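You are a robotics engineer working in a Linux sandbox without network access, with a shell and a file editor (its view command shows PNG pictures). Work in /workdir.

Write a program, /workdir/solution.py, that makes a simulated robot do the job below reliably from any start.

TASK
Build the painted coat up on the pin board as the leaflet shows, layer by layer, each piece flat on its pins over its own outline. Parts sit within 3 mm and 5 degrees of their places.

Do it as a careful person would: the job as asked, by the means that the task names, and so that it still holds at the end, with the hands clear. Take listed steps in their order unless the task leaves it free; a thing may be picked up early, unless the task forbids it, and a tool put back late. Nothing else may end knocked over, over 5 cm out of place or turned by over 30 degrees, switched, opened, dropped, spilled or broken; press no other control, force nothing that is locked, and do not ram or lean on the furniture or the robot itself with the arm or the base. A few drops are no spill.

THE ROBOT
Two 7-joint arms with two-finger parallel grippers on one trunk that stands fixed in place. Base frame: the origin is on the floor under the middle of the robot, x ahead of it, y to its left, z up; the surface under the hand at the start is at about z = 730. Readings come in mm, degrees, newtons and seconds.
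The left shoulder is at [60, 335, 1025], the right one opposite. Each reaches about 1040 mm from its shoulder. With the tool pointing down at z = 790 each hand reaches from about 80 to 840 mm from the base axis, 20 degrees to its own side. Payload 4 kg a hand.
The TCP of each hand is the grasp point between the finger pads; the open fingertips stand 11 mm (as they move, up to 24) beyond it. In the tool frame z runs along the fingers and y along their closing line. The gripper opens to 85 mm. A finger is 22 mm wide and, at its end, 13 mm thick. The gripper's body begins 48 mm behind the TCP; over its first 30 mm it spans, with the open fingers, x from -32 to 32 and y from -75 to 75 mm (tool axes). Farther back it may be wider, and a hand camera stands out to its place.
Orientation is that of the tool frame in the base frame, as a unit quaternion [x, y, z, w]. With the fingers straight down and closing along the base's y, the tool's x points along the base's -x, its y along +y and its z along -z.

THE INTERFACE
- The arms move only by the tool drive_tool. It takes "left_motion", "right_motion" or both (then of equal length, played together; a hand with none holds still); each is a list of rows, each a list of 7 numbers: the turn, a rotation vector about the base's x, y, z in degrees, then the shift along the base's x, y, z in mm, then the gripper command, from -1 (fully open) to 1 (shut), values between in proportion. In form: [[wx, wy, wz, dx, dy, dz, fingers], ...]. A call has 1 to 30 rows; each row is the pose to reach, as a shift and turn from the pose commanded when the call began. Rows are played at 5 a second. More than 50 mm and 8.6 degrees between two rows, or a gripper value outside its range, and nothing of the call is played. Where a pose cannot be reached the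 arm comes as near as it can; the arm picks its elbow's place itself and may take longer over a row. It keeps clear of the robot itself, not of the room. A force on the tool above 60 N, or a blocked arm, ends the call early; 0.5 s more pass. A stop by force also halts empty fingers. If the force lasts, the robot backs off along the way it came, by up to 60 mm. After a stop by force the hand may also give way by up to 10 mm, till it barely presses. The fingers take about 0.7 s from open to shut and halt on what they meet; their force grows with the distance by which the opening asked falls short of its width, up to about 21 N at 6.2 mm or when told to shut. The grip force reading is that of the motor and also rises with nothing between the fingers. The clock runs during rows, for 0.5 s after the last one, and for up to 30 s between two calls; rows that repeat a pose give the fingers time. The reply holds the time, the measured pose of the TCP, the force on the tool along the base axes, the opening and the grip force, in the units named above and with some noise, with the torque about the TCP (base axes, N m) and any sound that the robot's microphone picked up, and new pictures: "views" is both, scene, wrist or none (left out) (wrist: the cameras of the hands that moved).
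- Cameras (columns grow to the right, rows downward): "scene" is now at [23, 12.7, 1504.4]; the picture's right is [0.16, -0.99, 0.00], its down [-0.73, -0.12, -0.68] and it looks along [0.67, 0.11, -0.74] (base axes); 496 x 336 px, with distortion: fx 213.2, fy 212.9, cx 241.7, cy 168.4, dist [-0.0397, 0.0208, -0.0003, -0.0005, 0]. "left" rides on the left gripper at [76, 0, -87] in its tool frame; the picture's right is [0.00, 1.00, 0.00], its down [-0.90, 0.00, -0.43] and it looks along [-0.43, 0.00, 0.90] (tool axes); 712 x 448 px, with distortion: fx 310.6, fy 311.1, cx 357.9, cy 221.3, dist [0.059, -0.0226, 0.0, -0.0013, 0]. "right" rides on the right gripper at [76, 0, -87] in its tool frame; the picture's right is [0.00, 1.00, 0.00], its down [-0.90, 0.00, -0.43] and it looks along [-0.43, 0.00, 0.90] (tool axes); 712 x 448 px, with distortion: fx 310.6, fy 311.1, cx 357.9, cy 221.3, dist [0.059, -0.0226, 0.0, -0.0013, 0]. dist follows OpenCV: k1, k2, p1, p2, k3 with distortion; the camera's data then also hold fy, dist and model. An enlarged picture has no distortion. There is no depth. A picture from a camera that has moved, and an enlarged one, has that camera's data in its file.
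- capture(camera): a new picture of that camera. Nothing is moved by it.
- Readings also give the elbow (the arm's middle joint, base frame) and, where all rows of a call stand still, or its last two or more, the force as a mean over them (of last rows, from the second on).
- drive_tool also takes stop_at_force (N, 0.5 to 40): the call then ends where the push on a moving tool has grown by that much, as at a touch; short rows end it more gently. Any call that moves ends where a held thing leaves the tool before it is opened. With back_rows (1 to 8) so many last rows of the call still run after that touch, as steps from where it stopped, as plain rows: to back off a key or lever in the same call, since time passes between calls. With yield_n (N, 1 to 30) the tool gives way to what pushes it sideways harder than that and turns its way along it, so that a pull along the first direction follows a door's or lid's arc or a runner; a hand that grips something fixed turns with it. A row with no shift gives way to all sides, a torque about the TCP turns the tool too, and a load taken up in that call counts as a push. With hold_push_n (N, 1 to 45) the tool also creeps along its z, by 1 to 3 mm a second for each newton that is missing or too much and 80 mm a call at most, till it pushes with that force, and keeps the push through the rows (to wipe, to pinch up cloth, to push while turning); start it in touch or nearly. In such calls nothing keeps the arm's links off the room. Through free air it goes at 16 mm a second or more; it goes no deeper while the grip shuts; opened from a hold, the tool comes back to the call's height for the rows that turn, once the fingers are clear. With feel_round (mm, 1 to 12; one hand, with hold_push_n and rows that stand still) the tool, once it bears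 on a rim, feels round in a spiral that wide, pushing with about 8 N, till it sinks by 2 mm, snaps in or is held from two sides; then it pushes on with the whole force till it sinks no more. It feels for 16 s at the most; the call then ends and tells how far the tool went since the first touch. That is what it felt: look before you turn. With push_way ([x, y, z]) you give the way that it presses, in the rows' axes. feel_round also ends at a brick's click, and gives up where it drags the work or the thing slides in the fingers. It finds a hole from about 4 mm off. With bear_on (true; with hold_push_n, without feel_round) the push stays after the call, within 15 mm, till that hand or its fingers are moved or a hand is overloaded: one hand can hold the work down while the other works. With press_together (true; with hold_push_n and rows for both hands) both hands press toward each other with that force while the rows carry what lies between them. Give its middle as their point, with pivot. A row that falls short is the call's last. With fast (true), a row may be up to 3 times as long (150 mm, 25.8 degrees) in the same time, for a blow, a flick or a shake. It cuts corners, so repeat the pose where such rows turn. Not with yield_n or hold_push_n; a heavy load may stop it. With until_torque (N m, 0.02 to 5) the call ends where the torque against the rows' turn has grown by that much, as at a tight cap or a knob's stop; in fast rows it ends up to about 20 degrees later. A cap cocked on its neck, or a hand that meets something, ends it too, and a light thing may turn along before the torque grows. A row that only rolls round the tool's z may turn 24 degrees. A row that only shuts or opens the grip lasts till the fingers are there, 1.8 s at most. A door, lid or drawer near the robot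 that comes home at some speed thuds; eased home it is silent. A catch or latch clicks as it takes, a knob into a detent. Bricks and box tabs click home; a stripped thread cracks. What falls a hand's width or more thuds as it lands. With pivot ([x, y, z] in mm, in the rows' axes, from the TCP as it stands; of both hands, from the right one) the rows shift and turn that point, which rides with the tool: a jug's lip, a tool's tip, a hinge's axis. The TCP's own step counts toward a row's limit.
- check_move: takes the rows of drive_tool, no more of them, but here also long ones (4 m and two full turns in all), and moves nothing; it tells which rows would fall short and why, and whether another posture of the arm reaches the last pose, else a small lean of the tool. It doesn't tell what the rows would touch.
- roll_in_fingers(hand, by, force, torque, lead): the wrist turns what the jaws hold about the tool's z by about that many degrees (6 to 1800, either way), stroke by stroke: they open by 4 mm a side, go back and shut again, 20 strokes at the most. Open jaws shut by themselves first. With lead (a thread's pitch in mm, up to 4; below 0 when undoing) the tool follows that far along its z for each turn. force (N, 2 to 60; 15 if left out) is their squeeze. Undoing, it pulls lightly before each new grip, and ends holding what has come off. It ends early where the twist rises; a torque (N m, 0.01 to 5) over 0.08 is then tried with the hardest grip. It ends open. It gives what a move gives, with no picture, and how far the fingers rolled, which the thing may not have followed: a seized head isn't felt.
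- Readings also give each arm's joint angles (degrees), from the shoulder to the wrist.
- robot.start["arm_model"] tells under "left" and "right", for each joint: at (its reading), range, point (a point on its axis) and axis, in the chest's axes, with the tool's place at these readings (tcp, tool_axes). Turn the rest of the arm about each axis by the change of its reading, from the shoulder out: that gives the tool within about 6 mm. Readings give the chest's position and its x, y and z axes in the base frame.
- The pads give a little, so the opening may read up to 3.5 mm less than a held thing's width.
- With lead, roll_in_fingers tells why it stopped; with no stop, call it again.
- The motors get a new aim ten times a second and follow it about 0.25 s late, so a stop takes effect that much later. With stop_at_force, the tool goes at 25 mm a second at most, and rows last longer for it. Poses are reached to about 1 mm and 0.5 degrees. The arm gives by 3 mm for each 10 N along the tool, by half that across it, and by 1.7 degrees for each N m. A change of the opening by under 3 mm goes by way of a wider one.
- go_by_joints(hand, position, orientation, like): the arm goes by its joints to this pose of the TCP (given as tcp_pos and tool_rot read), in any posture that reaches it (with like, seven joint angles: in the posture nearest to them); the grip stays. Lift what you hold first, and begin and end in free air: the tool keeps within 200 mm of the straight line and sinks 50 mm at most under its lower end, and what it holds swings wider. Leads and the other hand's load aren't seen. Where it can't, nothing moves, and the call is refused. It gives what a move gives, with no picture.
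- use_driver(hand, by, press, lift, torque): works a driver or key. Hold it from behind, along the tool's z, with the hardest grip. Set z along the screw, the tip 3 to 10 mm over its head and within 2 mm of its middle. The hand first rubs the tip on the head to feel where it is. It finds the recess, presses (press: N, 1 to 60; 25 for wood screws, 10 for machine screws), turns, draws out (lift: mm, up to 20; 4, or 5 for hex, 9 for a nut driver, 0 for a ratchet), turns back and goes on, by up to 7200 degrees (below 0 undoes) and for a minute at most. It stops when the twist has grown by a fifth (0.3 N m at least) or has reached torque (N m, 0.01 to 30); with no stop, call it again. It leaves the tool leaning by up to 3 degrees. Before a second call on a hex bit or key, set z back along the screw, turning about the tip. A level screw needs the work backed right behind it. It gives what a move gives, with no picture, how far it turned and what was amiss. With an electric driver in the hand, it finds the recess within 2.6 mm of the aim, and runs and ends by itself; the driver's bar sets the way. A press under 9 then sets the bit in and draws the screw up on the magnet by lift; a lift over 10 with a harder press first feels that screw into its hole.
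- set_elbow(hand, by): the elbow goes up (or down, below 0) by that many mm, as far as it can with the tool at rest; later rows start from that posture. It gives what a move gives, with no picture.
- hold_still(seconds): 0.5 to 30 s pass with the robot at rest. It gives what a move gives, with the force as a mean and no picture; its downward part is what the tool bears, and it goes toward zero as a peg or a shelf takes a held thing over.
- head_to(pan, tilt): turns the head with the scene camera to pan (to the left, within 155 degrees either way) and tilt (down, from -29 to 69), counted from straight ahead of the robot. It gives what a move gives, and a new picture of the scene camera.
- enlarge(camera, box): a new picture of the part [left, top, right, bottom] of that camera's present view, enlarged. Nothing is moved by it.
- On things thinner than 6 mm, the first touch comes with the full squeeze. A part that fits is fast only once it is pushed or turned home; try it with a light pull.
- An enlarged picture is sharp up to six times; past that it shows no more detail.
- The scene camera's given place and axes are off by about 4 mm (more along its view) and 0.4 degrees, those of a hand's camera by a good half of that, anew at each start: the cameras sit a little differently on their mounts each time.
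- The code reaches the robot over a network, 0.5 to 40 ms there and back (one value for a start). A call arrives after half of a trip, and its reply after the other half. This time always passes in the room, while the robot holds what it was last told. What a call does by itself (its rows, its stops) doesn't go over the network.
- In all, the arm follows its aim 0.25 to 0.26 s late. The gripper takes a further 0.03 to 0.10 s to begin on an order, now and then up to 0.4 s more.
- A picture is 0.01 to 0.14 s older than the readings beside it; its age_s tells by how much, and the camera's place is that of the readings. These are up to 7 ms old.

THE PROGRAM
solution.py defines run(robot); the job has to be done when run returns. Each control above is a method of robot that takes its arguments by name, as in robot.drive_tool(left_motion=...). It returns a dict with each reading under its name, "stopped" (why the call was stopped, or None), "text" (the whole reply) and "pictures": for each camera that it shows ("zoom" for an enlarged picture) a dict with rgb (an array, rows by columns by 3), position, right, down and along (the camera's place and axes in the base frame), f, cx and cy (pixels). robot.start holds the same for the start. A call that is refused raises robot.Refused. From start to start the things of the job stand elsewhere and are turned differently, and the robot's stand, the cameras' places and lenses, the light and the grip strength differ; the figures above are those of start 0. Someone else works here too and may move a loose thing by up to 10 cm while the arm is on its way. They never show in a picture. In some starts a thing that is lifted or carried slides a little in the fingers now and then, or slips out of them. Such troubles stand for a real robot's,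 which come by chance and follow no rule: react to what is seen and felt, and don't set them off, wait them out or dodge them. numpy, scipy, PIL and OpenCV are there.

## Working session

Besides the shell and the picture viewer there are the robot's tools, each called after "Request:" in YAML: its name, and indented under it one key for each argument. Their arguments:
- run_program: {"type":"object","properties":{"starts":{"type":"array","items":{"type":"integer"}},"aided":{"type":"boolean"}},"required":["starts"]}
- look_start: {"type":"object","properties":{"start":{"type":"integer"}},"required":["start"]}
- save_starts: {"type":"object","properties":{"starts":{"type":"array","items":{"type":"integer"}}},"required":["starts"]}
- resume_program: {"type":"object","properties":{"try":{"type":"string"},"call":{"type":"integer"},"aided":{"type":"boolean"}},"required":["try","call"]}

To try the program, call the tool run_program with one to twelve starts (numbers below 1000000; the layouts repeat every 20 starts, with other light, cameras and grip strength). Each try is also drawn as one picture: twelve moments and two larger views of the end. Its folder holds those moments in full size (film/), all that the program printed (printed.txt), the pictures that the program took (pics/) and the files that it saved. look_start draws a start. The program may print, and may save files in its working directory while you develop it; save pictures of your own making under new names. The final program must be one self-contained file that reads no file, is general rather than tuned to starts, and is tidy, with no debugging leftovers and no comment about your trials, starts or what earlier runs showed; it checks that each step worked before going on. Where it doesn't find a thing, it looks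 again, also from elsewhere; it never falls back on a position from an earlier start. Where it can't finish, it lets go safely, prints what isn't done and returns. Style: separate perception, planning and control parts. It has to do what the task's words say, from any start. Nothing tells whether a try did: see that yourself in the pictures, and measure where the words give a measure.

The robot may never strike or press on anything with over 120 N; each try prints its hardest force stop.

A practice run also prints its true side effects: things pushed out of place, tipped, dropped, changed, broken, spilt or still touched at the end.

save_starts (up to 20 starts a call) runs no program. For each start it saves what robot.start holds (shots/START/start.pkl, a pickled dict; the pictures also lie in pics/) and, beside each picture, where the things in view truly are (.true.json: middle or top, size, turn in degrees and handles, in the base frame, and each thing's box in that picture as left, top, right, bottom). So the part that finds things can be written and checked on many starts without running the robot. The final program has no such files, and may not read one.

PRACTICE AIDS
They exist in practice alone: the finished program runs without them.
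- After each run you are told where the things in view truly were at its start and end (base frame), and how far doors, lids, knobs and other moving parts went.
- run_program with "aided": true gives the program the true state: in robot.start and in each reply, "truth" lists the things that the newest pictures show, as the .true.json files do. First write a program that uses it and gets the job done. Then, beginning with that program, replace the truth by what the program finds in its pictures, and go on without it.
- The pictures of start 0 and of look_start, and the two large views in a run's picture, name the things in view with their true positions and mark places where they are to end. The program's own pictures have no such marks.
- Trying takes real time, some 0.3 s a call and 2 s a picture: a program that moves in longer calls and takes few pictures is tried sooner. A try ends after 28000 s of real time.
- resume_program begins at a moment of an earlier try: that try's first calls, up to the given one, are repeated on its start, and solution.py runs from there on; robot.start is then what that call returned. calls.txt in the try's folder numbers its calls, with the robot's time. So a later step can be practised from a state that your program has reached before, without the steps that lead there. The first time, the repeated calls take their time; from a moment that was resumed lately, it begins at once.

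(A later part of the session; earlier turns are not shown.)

```bash
cd /workdir && sed -n 420,510p src/2_see.py && sed -n 1,250p src/3_plan.py
```

```text
def is_genuine(view, piece, fit):
    """Whether a fit can be believed; pale paint and bare wood are easily mistaken."""
    if piece.paint != "cream":
        return fit.quality > SURE
    shade = hue(view, apply(fit.pose, raised(piece.inside)))
    note('      hue', shade)  #DEV
    return fit.quality > CLEAR and shade < (WOOD_HUE + CREAM_HUE) / 2


def bare_patches(chart):
    """The middles of the patches of bare wood that face up, the largest first."""
    wood = cv2.morphologyEx(np.uint8(chart.shares["wood"] > 0.4), cv2.MORPH_OPEN, np.ones((3, 3)))
    wood = cv2.morphologyEx(wood, cv2.MORPH_CLOSE, np.ones((7, 7)))
    _, _, stats, middles = cv2.connectedComponentsWithStats(wood)
    order = [k for k in np.argsort(-stats[:, 4]) if k and stats[k, 4] * chart.cell ** 2 > 50.0]
    return [chart.plane @ shift(*(chart.corner + chart.cell * middles[k])) for k in order]


class Hull:
    """The room near a point that all of some views show in a piece's colours."""

    CELL = 2.0

    def __init__(self, views, spot, radius):
        reach = np.array([radius, radius, 45.0])
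        self.corner = spot - reach
        axes = [np.arange(low, high, self.CELL) for low, high in zip(self.corner, spot + reach)]
        cells = grid(*axes).reshape(len(axes[0]), -1, 3)
        shares = np.array([view.sample(view.contrast("body")[0], cells) for view in views])
        seen = np.isfinite(shares).sum(axis=0) >= len(views) - 1
        shares = seen * np.nan_to_num(shares, nan=1.0).min(axis=0)
        self.shares = gaussian_filter(shares.reshape([len(axis) for axis in axes]), 0.7)
        core = gaussian_filter(self.shares, 1.5)
        parts = label(core > 0.6 * core.max())[0]
        self.middle = self.corner + self.CELL * np.argwhere(parts == parts.flat[core.argmax()]).mean(0)

    def place(self, points, pose):
        """Where near the middle some points, turned so, lie best inside."""
        middles = self.middle + grid(*[np.arange(-6.0, 7.0, 3.0)] * 3)
        cells = np.rint((middles[:, None] + apply(pose, points) - self.corner) / self.CELL)
        scores = self.shares.take(np.ravel_multi_index(np.int32(cells).T, self.shares.shape, "clip"))
        return Match(scores.mean(axis=0).max(), at(pose, middles[scores.mean(axis=0).argmax()]))


def paint_evidence(view, piece, pose):
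    """Above 0 if a view shows the broad side of a piece painted or bare, as this pose has it."""
    facing = unit(apply(inv(pose), view.pose[:3, 3]))[2]
    spots = apply(pose, raised(piece.inside, -THICKNESS * (facing < 0)))
    spots = spots[view.sample(view.contrast("body")[0], spots[None])[0] > 0.4]
    if len(spots) < 5:
        return 0.0
    painted = min(abs((hue(view, spots) - WOOD_HUE) / (CREAM_HUE - WOOD_HUE)), 1.0)
    return facing * abs(facing) * (painted - 0.5)


def body_guesses(hull, piece):
    """For each way up but the right one, the poses in which a piece lies best within a hull."""
    points = rim(0.9 * piece.polygon, piece.radius / 4)[0]
    points = np.r_[raised(points, 0.35 * THICKNESS), raised(points, -0.35 * THICKNESS)]
    for face in piece.faces[1:]:
        matches = []
        for spin in np.arange(0.0, 360.0, 15.0):
            turns = [at(turn(z=spin) @ turn(*slope) @ face.body, np.zeros(3)) for slope in SLOPES]
            matches.append(max((hull.place(points, pose) for pose in turns), key=score))
        peaks = [match for k, match in enumerate(matches)
                 if match.score >= max(matches[k - 1].score, matches[k - 23].score)]
        for match in sorted(peaks, key=score, reverse=True)[:5]:
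            yield match.pose @ shift(z=THICKNESS / 2)


def measure_body(views, piece, spot, known):
    """The pose of a piece that lies any way up near a point, from views all round it."""
    for view in views:
        view.single_out(piece, known)
    back, reach = piece.faces[1], piece.radius + 35.0
    flat = Chart(views, shift(*spot), (2 * reach,) * 2, 1.5).find(back.polygon, "wood")[:2]
    guesses = [*body_guesses(Hull(views, spot + (0.0, 0.0, 10.0), reach), piece),
               *(match.pose @ back.body for match in flat)]
    fits = [fit_outline(views, piece.silhouette, guess, (5, 4, 3, 3, 2, 2, 2), LOOSE)
            for guess in guesses]
    good = [fit for fit in fits if fit.quality >= max(map(quality, fits)) - 0.1]
    note('      body', len(fits), [(fit.quality, sum(paint_evidence(view, piece, fit.pose) for view in views)) for fit in good])  #DEV
    return max(good, key=lambda fit: fit.quality + 0.2 * np.sign(
        sum(paint_evidence(view, piece, fit.pose) for view in views)))


def uppermost_face(piece, pose):
    """The face that is nearest to level when the painted one has this pose, and its own pose."""
    return min(((face, pose @ inv(face.body)) for face in piece.faces), key=lambda way: tilt(way[1]))


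# ----------------------------------------------------------------------------
# Planning
# ----------------------------------------------------------------------------

Pinch = namedtuple("Pinch", "pose width cost")
Grasp = namedtuple("Grasp", "side tool width play cost")  # tool: in the piece's frame
Release = namedtuple("Release", "cost tool ground")
Push = namedtuple("Push", "side tools")

DOWN = turn(y=180.0)
CAMERA_MOUNT = frame((0, 1, 0), (-0.902, 0, -0.4317), (-0.4317, 0, 0.902), (75.6, 0, -87))
SHOULDERS = {"left": np.array([60.0, 335.0, 1025.0]), "right": np.array([60.0, -335.0, 1025.0])}
UPPER_ARM, FOREARM, HAND = 421.0, 314.0, 309.5
PAD_WIDTH = 22.0
TRAVEL_HEIGHT = 55.0  # of fingertips and load over the board
RELEASE_PLAY, WIDE_PLAY = 2.0, 8.0  # between a pad and a piece let go on the pins, on the mat
SEATED = 2.5  # how high a piece in its place may look to stand
SLANTS = np.array([0, 15, 30, 40, 50, 60, 70, 75, 80, 90])  # at which a piece may be let go


class Solid:
    """All that lies under some polygons of a plane."""

    def __init__(self, polygons, cell=0.5):
        points = np.concatenate(polygons)
        self.cell, self.corner = cell, points.min(axis=0) - 40.0
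        size = ((points.max(axis=0) + 40.0 - self.corner) / cell).astype(int)
        outside = np.ones(size[::-1], np.uint8)
        for polygon in polygons:
            fill(outside, (polygon - self.corner) / cell, 0)
        self.field = cell * cv2.distanceTransform(outside, cv2.DIST_L2, 5)

    def room(self, points):
        """The least distance of some points; height counts threefold, being known better."""
        cells = np.rint((points[:, :2] - self.corner) / self.cell).astype(int)
        columns, rows = np.clip(cells, 0, np.array(self.field.shape[::-1]) - 1).T
        return np.maximum(self.field[rows, columns], 3.0 * points[:, 2]).min()


SOLIDS = {face: Solid([face.polygon]) for piece in PIECES for face in piece.faces}
PIN_SOLIDS = {height: Solid([pin[:2] + PIN_RADIUS * CIRCLE for pin in PINS if pin[2] == height])
              for height in set(PINS[:, 2])}
BOARD_SOLID, MAT_SOLID = Solid([BOARD]), Solid([MAT], 1.0)
TABLE_SOLID, WALL_SOLID = Solid([rectangle(4000.0, 4000.0)], 20.0), Solid([WALLS], 5.0)
LEAFLET_SOLID = Solid([LEAFLET + 10.0 * np.sign(LEAFLET - LEAFLET.mean(axis=0))], 2.0)


class Scene:
    """Where the things are believed to be."""

    def __init__(self):
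        self.board = self.mat = self.leaflet = None
        self.loose = {}
        self.built = []

    def place(self, piece):
        return self.board @ piece.place

    def offset(self, piece):
        """A loose piece's pose, counted from its place."""
        return inv(self.place(piece)) @ self.loose[piece]

    def wanting(self):
        return [piece for piece in PIECES if piece not in self.built]

    def uppermost(self, piece):
        """The face by which a loose piece is known, or None."""
        return next((face for face in piece.faces if face in self.loose), None)

    def leads(self, piece):
        return [(face, self.loose[face]) for face in piece.faces if face in self.loose]

    def forget(self, piece):
        self.loose = {face: pose for face, pose in self.loose.items() if face.piece is not piece}

    def supports(self):
        return [(TABLE_SOLID, self.mat @ shift(z=-MAT_SIZE[2])), (MAT_SOLID, self.mat),
                (BOARD_SOLID, self.board), *[(SOLIDS[one], self.place(one)) for one in self.built]]

    def resting(self, face, pose, sight):
        """A piece's pose if it lay level on the first thing along a line of sight through it."""
        for solid, place in sorted(self.supports(), key=lambda support: -support[1][2, 3]):
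            way = (place[2, 3] + face.thickness - pose[2, 3]) / sight[2]
            level = shift(*way * np.asarray(sight)) @ levelled(pose)
            if solid.room(apply(inv(place) @ level, [(0.0, 0.0, -face.thickness - 1.0)])) == 0:
                break
        return level

    def on_table(self, pose):
        return depth_inside(TABLE, [(inv(self.mat) @ pose)[:2, 3]])[0] > 12.0

    def on_board(self, face):
        """Whether a loose piece reaches over the board."""
        return depth_inside(BOARD, apply(inv(self.board) @ self.loose[face], face.corners)).max() > 0

    def over(self, piece):
        """The built pieces that lie on one."""
        return [upper for upper in self.built if covers(upper, piece)]

    def admits(self, face, pose):
        """Whether a piece could lie there, not sunk into the table or what stands on it."""
        corners = apply(pose, face.corners)
        core = np.r_[corners + 0.2 * (corners.mean(axis=0) - corners), [corners.mean(axis=0)]]
        return room(core + (0.0, 0.0, 3.5), np.eye(4), self.supports()) > 0.0

    def poses(self):
        return {**self.loose, **{piece: self.place(piece) for piece in self.built}}

    def travel_height(self):
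        return (BOARD_HEIGHT if self.board is None else self.board[2, 3]) + TRAVEL_HEIGHT

    def uprights(self):
        return [(LEAFLET_SOLID, self.leaflet @ shift(z=10.0)), (WALL_SOLID, self.mat @ shift(z=FAR))]

    def obstacles(self, but=None):
        return [*self.supports(), *self.uprights(),
                *[(solid, self.board @ shift(z=height)) for height, solid in PIN_SOLIDS.items()],
                *[(SOLIDS[face], pose) for face, pose in self.loose.items() if face != but]]


def room(points, pose, obstacles):
    """How far the points of a body at this pose stay from all obstacles."""
    return min([FAR, *(solid.room(apply(inv(place) @ pose, points)) for solid, place in obstacles)])


@lru_cache(maxsize=None)
def hand_points(opening):
    """Points on the faces of the hand that can meet what lies under it."""
    points = []
    for block in hand_blocks(opening):
        low, high = block.min(axis=0), block.max(axis=0)
        spacing = 3.0 if high[2] > -30.0 else 12.0
        cells = grid(*[np.linspace(a, b, int((b - a) / spacing) + 2) for a, b in zip(low, high)])
        points.append(cells[(cells[:, 2] == high[2]) | np.isin(cells[:, 0], (low[0], high[0]))])
    return np.concatenate(points)


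def hand_room(tool, width, play, obstacles):
    """The room for a hand that opens and shuts around something of this width."""
    return min(room(hand_points(round(opening)), tool, obstacles)
               for opening in (width + 2 * play, width - 1.0))


def stance(side, tool):
    """A tool's distance, bearing and height from a shoulder, its twist and its lean."""
    x, y = tool[:2, 3] - SHOULDERS[side][:2]
    bearing = np.degrees(np.arctan2(y, x))
    local = turn(z=-bearing) @ tool @ DOWN
    twist = heading(local) % 360.0
    lean = rotation_vector(local @ turn(z=-twist))[:2]
    return np.array([np.hypot(x, y), bearing, tool[2, 3], twist, *lean])


def tool_in(side, stance):
    distance, bearing, height, twist, *lean = stance
    return (shift(*SHOULDERS[side][:2], height) @ turn(z=bearing) @ shift(distance)
            @ turn(*lean) @ turn(z=twist) @ DOWN)


def strain(side, tool):
    """How near a pose brings an arm, with its elbow up, to its limits; infinite beyond them."""
    wrist = apply(tool, (0.0, 0.0, -HAND)) - SHOULDERS[side]
    span = norm(wrist)
    if not 262.0 < span < 715.0:
        return np.inf
    outward = wrist / span
    upward = np.array([0.0, 0.0, 1.0]) - outward[2] * outward
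    along = (UPPER_ARM ** 2 + span ** 2 - FOREARM ** 2) / (2 * span)
    elbow = along * outward + np.sqrt(UPPER_ARM ** 2 - along ** 2) * upward / norm(upward)
    x, y, z = (wrist - elbow) @ tool[:3, :3]  # the forearm in the tool's axes
    bend, twist = np.degrees(np.arctan2(np.hypot(x, y), z)), stance(side, tool)[3] - 180.0
    roll = twist + wrap(np.degrees(np.arctan2(y, x)) - twist)
    crossing = max(-np.sign(SHOULDERS[side][1]) * apply(tool, [(0, 0, 0), (0, 0, -HAND)])[:, 1])
    margins = np.array([(span - 262.0) / 40, (715.0 - span) / 40, (112.0 - bend) / 15,
                        (bend - 8.0) / 20, (170.0 - max(abs(twist), abs(roll))) / 50,
                        (norm(wrist[:2]) - 170.0) / 100, (330.0 - crossing) / 100])
    return np.inf if margins.min() < 0 else 4.0 * (np.maximum(1.0 - margins, 0.0) ** 2).sum()


def lifted(scene, tool, load=()):
    """The pose above this one at which fingertips and load clear the pins."""
    points = np.concatenate([*hand_blocks(0.0)[:2], *hand_blocks(85.0), *load])
    return shift(z=max(scene.travel_height() - apply(tool, points)[:, 2].min(), 0.0)) @ tool


def within_row(tool, last):
    step = difference(tool, last)
    return norm(step[:3]) < 42.0 and norm(step[3:]) < 8.0


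def sweep(side, start, end):
    """Tool poses that lead from one stance to another, easing in and out."""
    for count in range(2, 400, 2):
        middle = [start + (end - start) * (0.5 + k * np.pi / 4 / count) for k in (-1, 1)]
        if within_row(*[tool_in(side, part) for part in middle]):
            shares = 0.5 - 0.5 * np.cos(np.linspace(0.0, np.pi, count + 1))
            tools = [tool_in(side, start + share * (end - start)) for share in shares]
            if all(map(within_row, tools[1:], tools)):
                break
    return tools[1:]


def plan_route(scene, side, start, goal, load=()):
    """Tool poses from a stance to a pose; they swing round the shoulder, clear of what is tall."""
    end = stance(side, goal)
    direct = sweep(side, start, end)
    if scene.leaflet is None:
        return direct
    points, uprights = np.concatenate([hand_points(85), *load]), scene.uprights()
    wanted = min(25.0, *[0.8 * room(points, tool, uprights) for tool in (direct[0], goal)])
    tools = direct
    for limit in max(start[0], end[0]) - np.array([50.0, 100.0, 200.0]):
        if min(room(points, tool, uprights) for tool in tools) >= wanted:
            break
        inner = [np.r_[min(part[0], max(limit, 300.0)), part[1:]] for part in (start, end)]
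        stops = [start, *inner, end]
        tools = [tool for pair in zip(stops, stops[1:]) for tool in sweep(side, *pair)]
    return [lifted(scene, tool, load) for tool in tools]


def viewpoint(side, target, distance, twist, lean, sight=None):
    """The tool pose whose camera faces a point, the tool leaning out from the shoulder.

    The line of sight, unless given, passes a little above the middle of the picture.
    """
    bearing = stance(side, shift(*target) @ DOWN)[1]
    camera = turn(z=bearing) @ turn(y=-lean) @ turn(z=twist) @ DOWN @ CAMERA_MOUNT
    sight = camera[:3, :3] @ (0.0, -0.17, 0.985) if sight is None else sight
    return at(camera, target - distance * sight) @ inv(CAMERA_MOUNT)


def plan_look(scene, side, target, twist, sight=None):
    """A comfortable pose, of about this twist, for a wide look at a point; or None."""
    obstacles, options = scene.obstacles(), []
    for spin, lean in grid(np.arange(30.0, 331.0, 30.0), np.arange(-36.0, 37.0, 12.0)):
        tool = lifted(scene, viewpoint(side, target, 250.0, spin, lean, sight))
        right, down, ahead = apply(inv(tool @ CAMERA_MOUNT), target)
        if abs(right) < 0.5 * ahead and -0.55 * ahead < down < 0.05 * ahead:
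            options.append((strain(side, tool) + abs(lean) / 12 + abs(spin - twist) / 60, tool))
    for cost, tool in sorted(options, key=lambda option: option[0]):
        if cost < np.inf and room(hand_points(85), tool, obstacles) > 30.0:
            return tool
    return None


@lru_cache(maxsize=None)
def pinches(face):
    """The places at which two flat pads hold a piece without turning it."""
```

```bash
cd /workdir && sed -n 250,487p src/3_plan.py
```

```text
    """The places at which two flat pads hold a piece without turning it."""
    points, best = rim(face.polygon, 0.5)[0], {}
    for angle in np.arange(0.0, 180.0, 1.5):
        along, across = (points @ turn(z=angle)[:2, :2]).T
        for middle in np.arange(along.min() + 4.0, along.max() - 4.0, 2.0):
            under, near = (abs(along - middle) < PAD_WIDTH / 2 + extra for extra in (0.0, 1.5))
            low, high = across[under].min(), across[under].max()
            if high - low > 72.0 or np.ptp(across[near]) > high - low + 1.0:
                continue
            upper, lower = along[under & (across > high - 0.5)], along[under & (across < low + 0.5)]
            base = min(upper.max() - lower.min(), lower.max() - upper.min())
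            pose = turn(z=angle) @ shift(middle, (low + high) / 2)
            cost = (PAD_WIDTH - base) / 6 + (norm(pose[:2, 3]) / 35) ** 2
            key = angle // 9, middle // 6
            if base > 8.0 and (key not in best or cost < best[key].cost):
                best[key] = Pinch(pose, high - low, cost)
    return list(best.values())


def pinch_tool(pinch, flip, pitch, depth):
    """The tool pose whose pads reach so far down a piece's walls."""
    lean = turn(z=flip) @ turn(y=pitch) @ DOWN
    pad = apply(lean, grid(np.linspace(-PAD_WIDTH / 2, PAD_WIDTH / 2, 12), [0.0],
                           fingertip(pinch.width - 2.0) - np.arange(14.0)))
    low = pad[:, 2].min()
    return pinch.pose @ shift(-pad[pad[:, 2] < low + depth, 0].mean(), 0.0, -depth - low) @ lean


@lru_cache(maxsize=None)
def holds(face):
    """All ways to hold a piece, the firmest first; one that must be turned is held aslant."""
    ways = []
    for pinch in pinches(face):
        by_faces = abs(pinch.pose[:3, 1] @ face.body[:3, 2]) > 0.3
        upright = face is face.piece or by_faces
        pitches = np.array((0.0, 12.0, 25.0) if upright else (25.0, 35.0, 45.0, 52.0))
        deepest = min(face.thickness - 2.0, 10.0 if by_faces else FAR)
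        for flip, pitch, spare in grid((0.0, 180.0), np.union1d(pitches, -pitches), (0.0, 1.5, 3.0)):
            cost = pinch.cost + spare + abs(pitch) / 8 * upright + 4.0 * by_faces
            ways.append((cost, pinch, flip, pitch, deepest - spare * (1 + by_faces)))
    return sorted(ways, key=lambda way: way[0])


def is_open(pinch, poses, obstacles):
    """Whether the places of the fingers at a pinch are free, for a piece in these poses."""
    across = np.outer((1, -1), pinch.width / 2 + np.array([3.0, 9.0, 15.0])).ravel()
    spots = apply(pinch.pose, grid([0.0], across, [-1.0]))
    return all(room(spots, pose, obstacles) > 0.0 for pose in poses)


def column_strain(side, tool):
    return max(strain(side, tool), strain(side, shift(z=60.0) @ tool))


def plan_grasp(scene, face, sides, goal=None, failed=()):
    """The best grasp of a loose piece, to set it down at a goal or else anywhere; or None."""
    obstacles, best = scene.obstacles(but=face), Grasp(None, None, 0.0, 0.0, np.inf)
    poses = [pose for pose in (scene.loose[face], goal) if pose is not None]
    blocked = {id(pinch) for pinch in pinches(face) if not is_open(pinch, poses, obstacles)}
    for firmness, pinch, *way in holds(face):
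        if firmness >= best.cost:
            break
        if id(pinch) in blocked:
            continue
        tool = pinch_tool(pinch, *way)
        ends = [pose @ tool for pose in poses]
        effort, side = min((sum(column_strain(side, end) for end in ends), side) for side in sides)
        cost = firmness + effort + 2.0 * sum(gap(tool, other) < 12.0 for other in failed)
        if cost < best.cost:
            cost += (letting_go(face, pinch.width, inv(tool)).cost if goal is None
                     else crowding(hand_room(ends[1], pinch.width, RELEASE_PLAY, obstacles)))
        for play in (5.0, 3.5, 2.0):
            if cost + crowding(play) < best.cost:
                total = cost + crowding(min(play, hand_room(ends[0], pinch.width, play, obstacles)))
                if total < best.cost:
                    best = Grasp(side, tool, pinch.width, play, total)
    return best if best.side else None


def crowding(space):
    return max(6.0 / space - 1.5, 0.0) if space > 0.9 else np.inf


def handier_side(source, goal):
    """The arm that is better placed to carry something from one point to another."""
    def effort(side):
        spans = [np.hypot(*(point - SHOULDERS[side])[:2]) for point in (source, goal)]
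        return sum(((span - 480.0) / 100.0) ** 4 for span in spans)
    return min(SHOULDERS, key=effort)


def neighbours(scene, face):
    """The loose pieces that lie within a finger's reach of one."""
    return [other for other, pose in scene.loose.items() if other is not face
            and SOLIDS[face].room(apply(inv(scene.loose[face]) @ pose, other.underside)) < 25.0]


def plan_escape(scene, face):
    """The least level shift that brings a piece out from under the overhangs of the coat."""
    roofs = [(SOLIDS[one], scene.place(one) @ shift(z=1.0 - THICKNESS)) for one in scene.built]
    points = raised(rim(face.polygon, 2.0)[0])
    steps = [shift(*length * way) for length in np.arange(0.0, 13.0, 2.0) for way in CIRCLE]
    return next((step for step in steps if room(points, step @ scene.loose[face], roofs) > 2.5),
                steps[0])


def letting_go(face, width, pose):
    """The gentlest way to let a held piece go over a level floor so that its paint comes up.

    It is let go flat, or aslant so that it falls flat; failing that it is stood on edge.
    Gives the tool's pose over the floor's origin and the ground that the piece needs.
    """
    paint = (DOWN @ pose @ face.body)[:3, 2]
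    axis = np.cross(paint, (0.0, 0.0, 1.0))
    slope = np.degrees(np.arctan2(norm(axis), paint[2]))
    axis /= max(norm(axis), 1e-9)
    hand = np.concatenate(hand_blocks(width) + hand_blocks(width + 2 * WIDE_PLAY))
    best = Release(np.inf, None, None)
    for slant in SLANTS[SLANTS <= slope]:
        lean = slope - slant
        tool = turn(*lean * axis) @ DOWN
        corners = apply(tool @ pose, face.corners)
        foot = corners[corners[:, 2].argmin()]
        floor = min(foot[2], apply(tool, hand)[:, 2].min() - 1.0 - lean / 30)
        if slant == 90:
            sound = np.ptp(corners[:, 2]) < TALLEST
        else:
            sound = slant == 0 or (corners.mean(axis=0) - foot) @ (axis[1], -axis[0], 0.0) > 2.0
        cost = (foot[2] - floor) / 3 + lean / 30 + slant / 45 + 3.0 * (slant == 90)
        if sound and cost < best.cost and lean < 85.0:
            fallen = foot + apply(turn(*slant * axis), corners - foot)
            origin = np.r_[fallen.mean(axis=0)[:2], floor]
            best = Release(cost, shift(*-origin) @ tool, np.r_[corners, fallen] - origin)
    return best


def plan_rest(scene, side, load):
    """A free spot of the mat for a held piece, and the tool's poses at and after letting go."""
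    _, tool, ground = letting_go(load.face, load.width, load.pose)
    if tool is None:
        return None
    ground = raised(rim(cv2.convexHull(np.float32(ground[:, :2]))[:, 0], 5.0)[0])
    tools = [tool, tool @ shift(z=-load.face.radius - 20.0)]
    obstacles, options = scene.obstacles()[2:], []
    for x, y, spin in grid(np.arange(-300.0, 301.0, 25.0), np.arange(-125.0, 126.0, 25.0),
                           np.arange(0.0, 360.0, 30.0)):
        spot = scene.mat @ shift(x, y) @ turn(z=spin)
        if (abs(apply(inv(scene.mat) @ spot, ground)[:, :2]) < MAT[2]).all():
            offset = difference(spot @ tool @ load.pose, scene.board)
            options.append((sum(strain(side, spot @ part) for part in tools)
                            + norm(offset[:2]) / 100 + abs(offset[5]) / 90
                            + 4.0 * sum(gap(spot @ tool, goal) < 120.0 for goal in load.tried), spot))
    best_cost, best = np.inf, None
    for cost, spot in sorted(options, key=lambda option: option[0]):
        if cost >= best_cost:
            break
        cost += crowding(room(ground, spot, obstacles) / 6)
        if cost < best_cost:
            cost += crowding(min(hand_room(spot @ part, load.width, WIDE_PLAY, obstacles) / 3
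                                 for part in tools))
        if cost < best_cost:
            best_cost, best = cost, (spot, *[spot @ part for part in tools])
    return best


def plan_probes(piece, entry):
    """Ever wider moves of a piece that rests on pin tips, in short runs.

    A piece that is on higher pins already swings about those; else it spirals.
    """
    threaded, waiting = piece.holes[piece.entries > entry], piece.holes[piece.entries == entry]
    phases = np.radians(np.arange(45.0, 1801.0, 45.0))
    reach = np.linspace(0.8, 2.8, len(phases))
    xs, ys = reach * np.cos(phases), reach * np.sin(phases)
    if len(threaded):
        pivot = threaded.mean(axis=0)
        swings = np.degrees(1.3 * ys / norm(waiting - pivot, axis=1).max())
        moves = [shift(*pivot + 0.3 * x * CIRCLE[k // 8 * 3 % 12]) @ turn(z=swing) @ shift(*-pivot)
                 for k, (x, swing) in enumerate(zip(xs, swings))]
    else:
        moves = [shift(x, y) for x, y in zip(xs, ys)]
    return [moves[k:k + 4] for k in range(0, len(moves), 4)]


def plan_push(scene, face, poses, middle):
    """How shut fingers can bear on a piece, near a point of it, in all these poses; or None."""
    obstacles, spots = scene.obstacles(but=face), face.underside[:, :2]
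    for spot in spots[np.argsort(norm(spots - middle, axis=1))][:400:2]:
        for spin in (0.0, 90.0, 180.0, 270.0):
            tool = shift(*spot, fingertip(0.0)) @ turn(z=spin) @ DOWN
            tools = [levelled(pose) @ tool for pose in poses]
            effort, side = min((column_strain(side, tools[0]), side) for side in SHOULDERS)
            if effort < 2.0 and all(room(hand_points(0), each, obstacles) > 2.0 for each in tools):
                return Push(side, tools)
    return None


def plan_drag(scene, face):
    """How to slide a hemmed-in piece to where it has more room; or None."""
    pose, obstacles = scene.loose[face], scene.obstacles(but=face)
    points, normals = rim(face.polygon, 3.0, trim=1.5)
    walls, feet = raised(points - 2.0 * normals, -1.0), raised(4.0 * CIRCLE, -face.thickness - 2.0)
    before, options = room(walls, pose, obstacles), []
    for angle in np.arange(0.0, 360.0, 15.0):
        step, path = turn(z=angle)[:3, 0] * 3.0, [pose]
        while len(path) < 25:
            path = [*path, shift(*step) @ path[-1]]
            space = room(walls, path[-1], obstacles)
            if space < min(0.6 * before, 1.2) or not scene.on_table(path[-1]):
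                break
            if space > before + 5.0:
                falls = any(room(foot[None], path[-1], obstacles) > 0.0 for foot in feet[::3])
                options.append((len(path) / 4 - min(space, 22.0) + 12.0 * falls, path))
    paths = [path for _, path in sorted(options, key=lambda option: option[0])[:20:4]]
    return next(filter(None, (plan_push(scene, face, path, (0.0, 0.0)) for path in paths)), None)


def hole_error(piece, offset):
    """How far the holes of a piece are off their pins, given its offset from its place."""
    return norm(apply(offset, raised(piece.holes, -THICKNESS))[:, :2] - piece.holes, axis=1).max()


def hole_heights(piece, offset):
    return apply(offset, raised(piece.holes))[:, 2]


def next_entry(piece, offset):
    """The height of the highest pin tips that a piece has yet to pass, or 0."""
    return piece.entries[hole_heights(piece, offset) > piece.entries - 3.0].max(initial=0.0)


def is_threaded(piece, offset):
    return hole_error(piece, offset) < 2.5 and not next_entry(piece, offset)


def is_home(piece, offset, slack=SEATED):
    """Whether a piece is on its pins, with no corner higher than slack over its place."""
    return is_threaded(piece, offset) and apply(offset, raised(piece.polygon))[:, 2].max() < slack
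```

```bash
cd /workdir && sed -n 1,400p src/4_do.py
```

```text
# ----------------------------------------------------------------------------
# Control
# ----------------------------------------------------------------------------

ATTEMPTS, SEARCHES = 14, 4  # at most, for one piece
FULL_OPENING = 85.0
PARK_JOINTS = [-36.0, 16.0, 0.0, 101.0, 0.0, 63.0, 0.0]
SEARCH_SPOTS = [(0, 0), (-180, 0), (180, 0), (0, 150), (-220, 130), (220, 130), (-360, 0), (360, 0)]
SIGHTS = raised(0.5 * CIRCLE[::3], -0.866)  # lines of sight from all round
LIGHT_PUSH, FIRM_PUSH = 2.5, 5.0  # newtons; more turns a piece in the fingers
DRAG_PUSH = 10.0  # with less the fingertips slide over a piece


class Trouble(Exception):
    """A step did not work."""


class Lost(Trouble):
    """A piece is nowhere to be seen."""


def zoom(robot, camera, finder, points):
    """An enlarged picture of what lies around some points; finder is the camera's whole view."""
    pixels, size = finder.pixels(points), np.array(finder.hidden.shape[::-1])
    low = np.clip(pixels.min(axis=0) - 6, 0, size - 40).astype(int)
    high = np.clip(pixels.max(axis=0) + 6, low + 40, size).astype(int)
    return robot.enlarge(camera=camera, box=[*low.tolist(), *high.tolist()])["pictures"]["zoom"]


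def around(face, pose, margin):
    """The corners of a piece's surroundings."""
    low, high = face.polygon.min(axis=0) - margin, face.polygon.max(axis=0) + margin
    return apply(pose, box(*zip(low, high), (0.0, -face.thickness)))


def lying(scene, view, piece, poses):
    """Poses at the right heights for some that a view suggests; those off the table are left out."""
    found = []
    for pose in poses:
        pose = scene.resting(piece, pose, pose[:3, 3] - view.pose[:3, 3])
        if scene.on_table(pose) and all(norm((pose - other)[:3, 3]) > 12.0 for other in found):
            found.append(pose)
    return found


class Load:
    """A piece in a hand; the anchor is its pose there as touch has told it."""

    def __init__(self, face, width, pose):
        self.face, self.width = face, width
        self.pose = self.anchor = pose
        self.tried = []  # tool poses at which it was to be laid down


class Arm:
    """An arm with its gripper and its camera."""

    def __init__(self, robot, side):
        self.robot, self.side = robot, side
        self.sign = 1.0 if side == "left" else -1.0
        self.offset = np.zeros(3)  # from the arm's readings to the common frame
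        self.read(robot.start)
        self.aim, self.asked, self.load = self.tool, FULL_OPENING, None
        self.parked = self.fell_short = False
        picture = robot.start["pictures"][side]
        self.finder = View(picture, camera_pose(picture))
        self.camera_offset = (self.tool @ CAMERA_MOUNT)[:3, 3] - picture["position"]
        self.camera_error, self.tint = np.eye(4), np.zeros(3)

    def read(self, reply):
        self.tool = shift(*(self.offset + reply[self.side + "_tcp_pos"]))
        self.tool[:3, :3] = Rotation.from_quat(reply[self.side + "_tool_rot"]).as_matrix()
        self.opening = reply[self.side + "_gripper_width"]
        self.joints = reply[self.side + "_joint angles"]

    def stance(self):
        """The present stance, its twist counted as the last joint is wound."""
        now = stance(self.side, self.tool)
        now[3] += 360.0 * round((180.0 - self.sign * self.joints[6] - now[3]) / 360.0)
        return now

    def is_tangled(self):
        """Whether the wrist has flipped over, or the arm has run into a joint's limit."""
        return self.fell_short or abs(self.joints[4]) > 135.0

    def holds(self):
        return self.load is not None and self.opening > self.asked + 2.5

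    def cargo(self):
        """The corners of what the hand holds, in the tool frame."""
        return [apply(self.load.pose, self.load.face.corners)] if self.load else []

    def play(self, tools, **options):
        """Plays up to 30 poses; tells whether it got through them."""
        fingers = float(np.clip(1.0 - 2.0 * self.asked / FULL_OPENING, -1.0, 1.0))
        rows = [[*np.roll(difference(tool, self.aim), 3).tolist(), fingers] for tool in tools]
        reply = self.robot.drive_tool(**{self.side + "_motion": rows}, **options)
        self.read(reply)
        self.aim, self.parked = self.tool if reply["stopped"] else tools[-1], False
        if reply["stopped"]: note('stopped', reply["stopped"][:90], reply[self.side + "_ft_force"], self.tool[:3, 3])  #DEV
        if self.load and not self.holds():
            raise Trouble("it slipped out of the fingers")
        return not reply["stopped"]

    def drive(self, tools, guard=None):
        """Passes through some poses; tells whether it got through them without a touch.

        The arm moves in small jerks, so half of what it misses by is put down to chance.
        """
        options = {"stop_at_force": guard} if guard else {}
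        if not all(self.play(tools[k:k + 30], **options) for k in range(0, len(tools), 30)):
            return False
        if gap(self.tool, self.aim) > 12.0:
            self.aim, self.fell_short = self.tool, True
            return False
        self.aim = nudged(self.aim, 0.5 * difference(self.tool, self.aim))
        return True

    def glide(self, goal, step=15.0, guard=None):
        """Goes straight to a pose."""
        way = difference(goal, self.aim)
        count = int(max(norm(way[:3]) / step, norm(way[3:]) / 4.0)) + 1
        return self.drive([nudged(self.aim, way * (k + 1) / count) for k in range(count)], guard)

    def settle(self, goal, lever=30.0):
        """Tries a few times to stand right over a pose, also with what reaches out so far."""
        for _ in range(5):
            way = difference(goal, self.tool)
            if norm(way[:2]) + lever * np.radians(abs(way[5])) < 0.65 and gap(goal, self.tool) < 2.0:
                break
            self.glide(goal)
        note('   settle', difference(goal, self.tool), _)  #DEV

    def press(self, tools, force):
        """Bears down with a force while it passes over some poses."""
        self.play([at(tool, (*tool[:2, 3], self.aim[2, 3])) for tool in tools],
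                  hold_push_n=force, push_way=[0.0, 0.0, -1.0])
        self.aim = at(self.aim, (*self.aim[:2, 3], self.tool[2, 3] - 1.0))

    def sink(self, force):
        """Goes down until it bears on something."""
        for _ in range(8):
            height = self.tool[2, 3]
            self.press([self.aim] * 8, force)
            note('      sink', self.tool[:3, 3])  #DEV
            if self.tool[2, 3] > height - 1.5:
                break

    def travel(self, scene, goal):
        self.aim = self.tool
        if not self.drive(plan_route(scene, self.side, self.stance(), goal, self.cargo())):
            raise Trouble(f"the {self.side} arm did not get where it was sent")

    def hover(self, scene, goal):
        self.travel(scene, lifted(scene, goal, self.cargo()))

    def rise(self, scene):
        """Goes straight up to the height for travel, slowly at first."""
        top = lifted(scene, self.tool, self.cargo())
        way = top[2, 3] - self.tool[2, 3]
        self.drive([at(top, top[:3, 3] - (0.0, 0.0, way * (1.0 - share ** 2)))
                    for share in np.linspace(0.0, 1.0, int(way / 7.0) + 2)[1:]])

    def park(self, scene):
        goal = tool_in(self.side, (390.0, 35.0 * self.sign, 980.0, 180.0, 0.0, 0.0))
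        if self.is_tangled():
            self.untangle(goal)
        if not self.parked:
            self.travel(scene, goal)
        self.parked = True

    def untangle(self, goal):
        """Draws back and up, and goes from there by the joints to a pose in the usual posture."""
        back = 60.0 * unit(SHOULDERS[self.side][:2] - self.tool[:2, 3]) * self.fell_short
        self.glide(shift(*back) @ self.tool, guard=10.0)
        self.glide(at(self.tool, (*self.tool[:2, 3], goal[2, 3])), guard=10.0)
        self.fell_short = False
        with suppress(self.robot.Refused):
            self.read(self.robot.go_by_joints(
                hand=self.side, position=goal[:3, 3].tolist(), like=PARK_JOINTS,
                orientation=Rotation.from_matrix(goal[:3, :3]).as_quat().tolist()))
        note('untangled', self.joints, self.tool[:3, 3])  #DEV

    def grip(self, opening):
        self.asked = float(np.clip(opening, 0.0, FULL_OPENING))
        self.play([self.aim] * 3)

    def release(self, play):
        opening, self.load = self.load.width + 2 * play, None
        self.grip(opening)

    def look(self, around=None):
        """A view from the hand: the whole one, or enlarged around some points."""
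        if around is None:
            picture = self.robot.capture(camera=self.side)["pictures"][self.side]
        else:
            self.finder.pose = self.tool @ CAMERA_MOUNT @ self.camera_error
            picture = zoom(self.robot, self.side, self.finder, around)
        pose = shift(*(self.offset + self.camera_offset)) @ camera_pose(picture) @ self.camera_error
        view = View(picture, pose, self.tint)
        view.hide_hand(self.tool, self.opening)
        view.rgb, view.pic = picture["rgb"], REC[-1][2]['pictures'][next(iter(REC[-1][2]['pictures']))]  #DEV
        return view


class Lookout:
    """Moves the cameras and keeps the scene up to date."""

    def __init__(self, robot):
        self.robot, self.scene = robot, Scene()
        self.arms = {side: Arm(robot, side) for side in SHOULDERS}
        self.head_error = np.eye(4)  # from the head camera's frame to the common one
        self.pans = cycle((0.0, 12.0, -12.0))
        self.board_lost = True
        self.brushwork = {}

    def use(self, side):
        """Makes way for an arm."""
        for arm in self.arms.values():
            if arm.side != side or arm.is_tangled():
                arm.park(self.scene)
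        return self.arms.get(side)

    def visit(self, target, twist=None, side=None, sight=None):
        """Brings a hand's camera over a point; gives that arm, or None if it has no room."""
        scene = self.scene
        arm = self.use(side or handier_side(target, scene.board[:3, 3]))
        tool = plan_look(scene, arm.side, target, twist or arm.stance()[3], sight)
        if tool is None:
            return None
        arm.travel(scene, tool)
        return arm

    def hide_fixtures(self, view):
        scene = self.scene
        view.hide(apply(scene.board, np.r_[raised(BOARD), raised(BOARD, -BOARD_SIZE[2])]))
        view.hide(apply(scene.leaflet, raised(LEAFLET)))
        for piece in scene.built:
            view.hide_piece(piece, scene.place(piece))

    def survey(self):
        """Finds board, mat, leaflet and loose pieces with the head camera."""
        scene = self.scene
        self.use(None)
        picture = self.robot.head_to(pan=next(self.pans), tilt=55.0)["pictures"]["scene"]
        whole = View(picture, self.head_error @ camera_pose(picture))
        board = scene.board
        if self.board_lost:
            middle = apply(self.head_error, (520.0, 0.0, BOARD_HEIGHT))
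            board = find_board([whole], middle, (800.0, 1200.0)).pose
        pictures = [zoom(self.robot, "scene", whole,
                         raised(rectangle(500.0, 350.0)) + board[:3, 3] + (10.0, side, -8.0))
                    for side in (0.0, -345.0, 345.0)]
        tint = mat_tint([View(pictures[0], self.head_error @ camera_pose(pictures[0]))], board)
        tiles = [View(tile, self.head_error @ camera_pose(tile), tint) for tile in pictures]
        if self.board_lost:
            fit = fit_outline(tiles[:1], BOARD_OUTLINE, board, (8, 5, 3), FLAT)
            note('board by head', fit.quality, fit.pose[:3, 3], heading(fit.pose))  #DEV
            if fit.quality < 0.45:
                raise Trouble("the board was not found")
            scene.board, self.board_lost = fit.pose, False
        if scene.mat is None:
            scene.mat = find_mat(tiles, scene.board)
            scene.leaflet = find_leaflet(whole, scene.mat)
        for tile in tiles:
            self.hide_fixtures(tile)
        chart = Chart(tiles, scene.mat @ shift(z=THICKNESS), (1100.0, 560.0), 1.5)
        found = spot_pieces(chart, scene.wanting(), 0.25)
        scene.loose = {piece: match.pose for piece, match in found.items()}
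        note('survey', {p.name: round(m.score, 2) for p, m in found.items()})  #DEV

    def calibrate(self, side):
        """Finds how a hand's camera sits, and gives the board's pose as that arm sees it."""
        scene, arm = self.scene, self.use(side)
        middle, views = scene.board[:3, 3], []
        inward = np.r_[SHOULDERS[side][:2] - middle[:2], 0.0]
        for twist, lean, nearer in ((60, 0, 80.0), (140, 22, 0.0), (220, 22, 0.0), (300, 0, 80.0)):
            target = middle + nearer * inward / norm(inward)
            arm.travel(scene, viewpoint(side, target, 245.0, twist, lean))
            views.append(arm.look(apply(scene.board, raised(BOARD * 1.25))))
        given = views[0].pose
        fit = fit_outline(views, BOARD_OUTLINE, scene.board, (20, 12, 8, 5, 3, 2, 1.2, 1, 1),
                          (15.0, 15.0, 5.0, 0.5, 0.5, 3.0), camera_slack=(3, 3, 4, 0.4, 0.4, 0.4))
        if fit.quality < 0.5:
            raise Trouble("the board was not found")
        arm.camera_error = arm.camera_error @ inv(given) @ views[0].pose
        arm.tint = arm.tint + mat_tint(views, fit.pose)
        note('calibrated', side, fit.quality, difference(arm.camera_error, np.eye(4)), difference(fit.pose, shift() @ turn(z=-90)))  #DEV
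        return levelled(fit.pose)

    def prepare(self):
        """Brings the head camera and both hands into one frame, that of the right arm."""
        scene = self.scene
        self.board_lost, scene.mat, scene.leaflet = True, None, None
        self.survey()
        left, right = self.calibrate("left"), self.calibrate("right")
        self.arms["left"].offset = right[:3, 3] - left[:3, 3]
        self.arms["left"].tool[:3, 3] += self.arms["left"].offset
        self.head_error = shift(*(right[:3, 3] - scene.board[:3, 3]))
        scene.board, scene.mat = right, self.head_error @ scene.mat
        scene.leaflet = self.head_error @ scene.leaflet
        scene.loose = {piece: self.head_error @ pose for piece, pose in scene.loose.items()}
        return True

    def sight_board(self, arm):
        """Renews the board's pose as a hand sees it past the pieces."""
        scene = self.scene
        view = arm.look(apply(scene.board, raised(BOARD * 1.15)))
        for piece, pose in scene.poses().items():
            view.hide_piece(piece, pose)
        if arm.load:
            view.hide_piece(arm.load.face, arm.tool @ arm.load.pose)
        for spans, slack in (((3, 2, 1.2, 1), UNMOVED), ((14, 10, 7, 5, 3, 2, 1.2, 1), STEADY)):
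            fit = fit_outline([view], BOARD_OUTLINE, scene.board, spans, slack)
            show('board', view, None, fit, difference(fit.pose, scene.board))  #DEV
            if fit.quality > SURE:
                scene.board = at(levelled(fit.pose), (*fit.pose[:2, 3], scene.board[2, 3]))
                return
        self.board_lost = True
        raise Trouble("the board was not where it had been seen")

    def look_over(self, arm, piece, pose):
        """Renews the places of what lies around a piece; gives the poses that it may have."""
        scene, view = self.scene, arm.look()
        self.hide_fixtures(view)
        plane = at(scene.mat, (*pose[:2, 3], scene.mat[2, 3] + THICKNESS))
        found = spot_pieces(Chart([view], plane, (440.0, 440.0), 1.5), scene.wanting(), 0.3)
        poses = [pose]
        if piece in found:
            poses.insert(0 if found[piece].score > SURE else 1, found[piece].pose)
        scene.loose.update({other: match.pose for other, match in found.items()
                            if match.score > SURE and scene.uppermost(other) in (other, None)})
        note('look_over', {p.name: round(m.score, 2) for p, m in found.items()})  #DEV
        for other in scene.loose.items():
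            view.hide_piece(*other)
        scene.mat = fit_outline([view], MAT_OUTLINE, scene.mat, (10, 6, 3),
                                (4.0, 4.0, 0.01, 0.01, 0.01, 0.5)).pose
        return poses

    def gauge(self, view, piece, guess):
        """The pose of a loose piece that fits a close view best."""
        fit = measure_face(view, piece, guess)
        if fit.quality < CLEAR and piece in self.brushwork:
            fit = measure_brushwork(view, piece, self.brushwork[piece], guess)
        level = self.scene.resting(piece, fit.pose, fit.pose[:3, 3] - view.pose[:3, 3])
        return steadied(view, piece, fit, level)

    def measure(self, arm, piece, guess):
        """Renews a loose piece's pose from a close view; tells whether that worked."""
        view = arm.look(around(piece, guess, 14.0))
        fit = self.gauge(view, piece, guess)
        show('measure', view, piece, fit)  #DEV
        if not (is_genuine(view, piece, fit) and self.scene.admits(piece, fit.pose)):
            return False
        self.scene.forget(piece)
        self.scene.loose[piece] = fit.pose
        if fit.quality > 0.7:
            self.memorise(view, piece, fit.pose)
        return True

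    def memorise(self, view, piece, pose):
        """Notes a piece's brushwork, if a view shows more of it than any before, and enough."""
        marks = Chart([view], pose, (2 * piece.radius + 10.0,) * 2, MARK_CELL).marks(piece.polygon)
        note('   marks', len(marks.spots))  #DEV
        if len(marks.spots) > (len(self.brushwork[piece].spots) if piece in self.brushwork else 120):
            self.brushwork[piece] = marks

    def confirm(self, piece, pose, twist):
        """Measures a piece that is thought to lie paint up; gives the arm that saw it, or None."""
        arm = self.visit(pose[:3, 3], twist)
        found = arm and any(self.measure(arm, piece, one) for one in self.look_over(arm, piece, pose))
        return arm if found else None

    def examine(self, piece, spot):
        """Measures a piece that may lie any way up near a point; gives the arm that saw it, or None."""
        scene, views = self.scene, []
        arm = self.use(handier_side(spot, scene.board[:3, 3]))
        for sight in SIGHTS:
            if self.visit(spot, None, arm.side, sight):
                views.append(arm.look(spot + raised((piece.radius + 40.0) * CIRCLE)))
                views[-1].hide(apply(scene.leaflet, raised(LEAFLET)))
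        if len(views) < 2:
            return None
        known = {face: pose for face, pose in scene.poses().items() if face.piece is not piece}
        fit = measure_body(views, piece, spot, known)
        face, pose = uppermost_face(piece, fit.pose)
        for view in views: show('body', view, face, fit._replace(pose=pose), spot)  #DEV
        if fit.quality < 0.55 or not scene.admits(face, pose):
            return None
        scene.forget(piece)
        scene.loose[face] = pose
        return arm

    def scan(self, piece, spot, twist):
        """Looks around a point for a piece that may lie any way up, on top of anything.

        Gives the faces and poses that are worth a closer look.
        """
```

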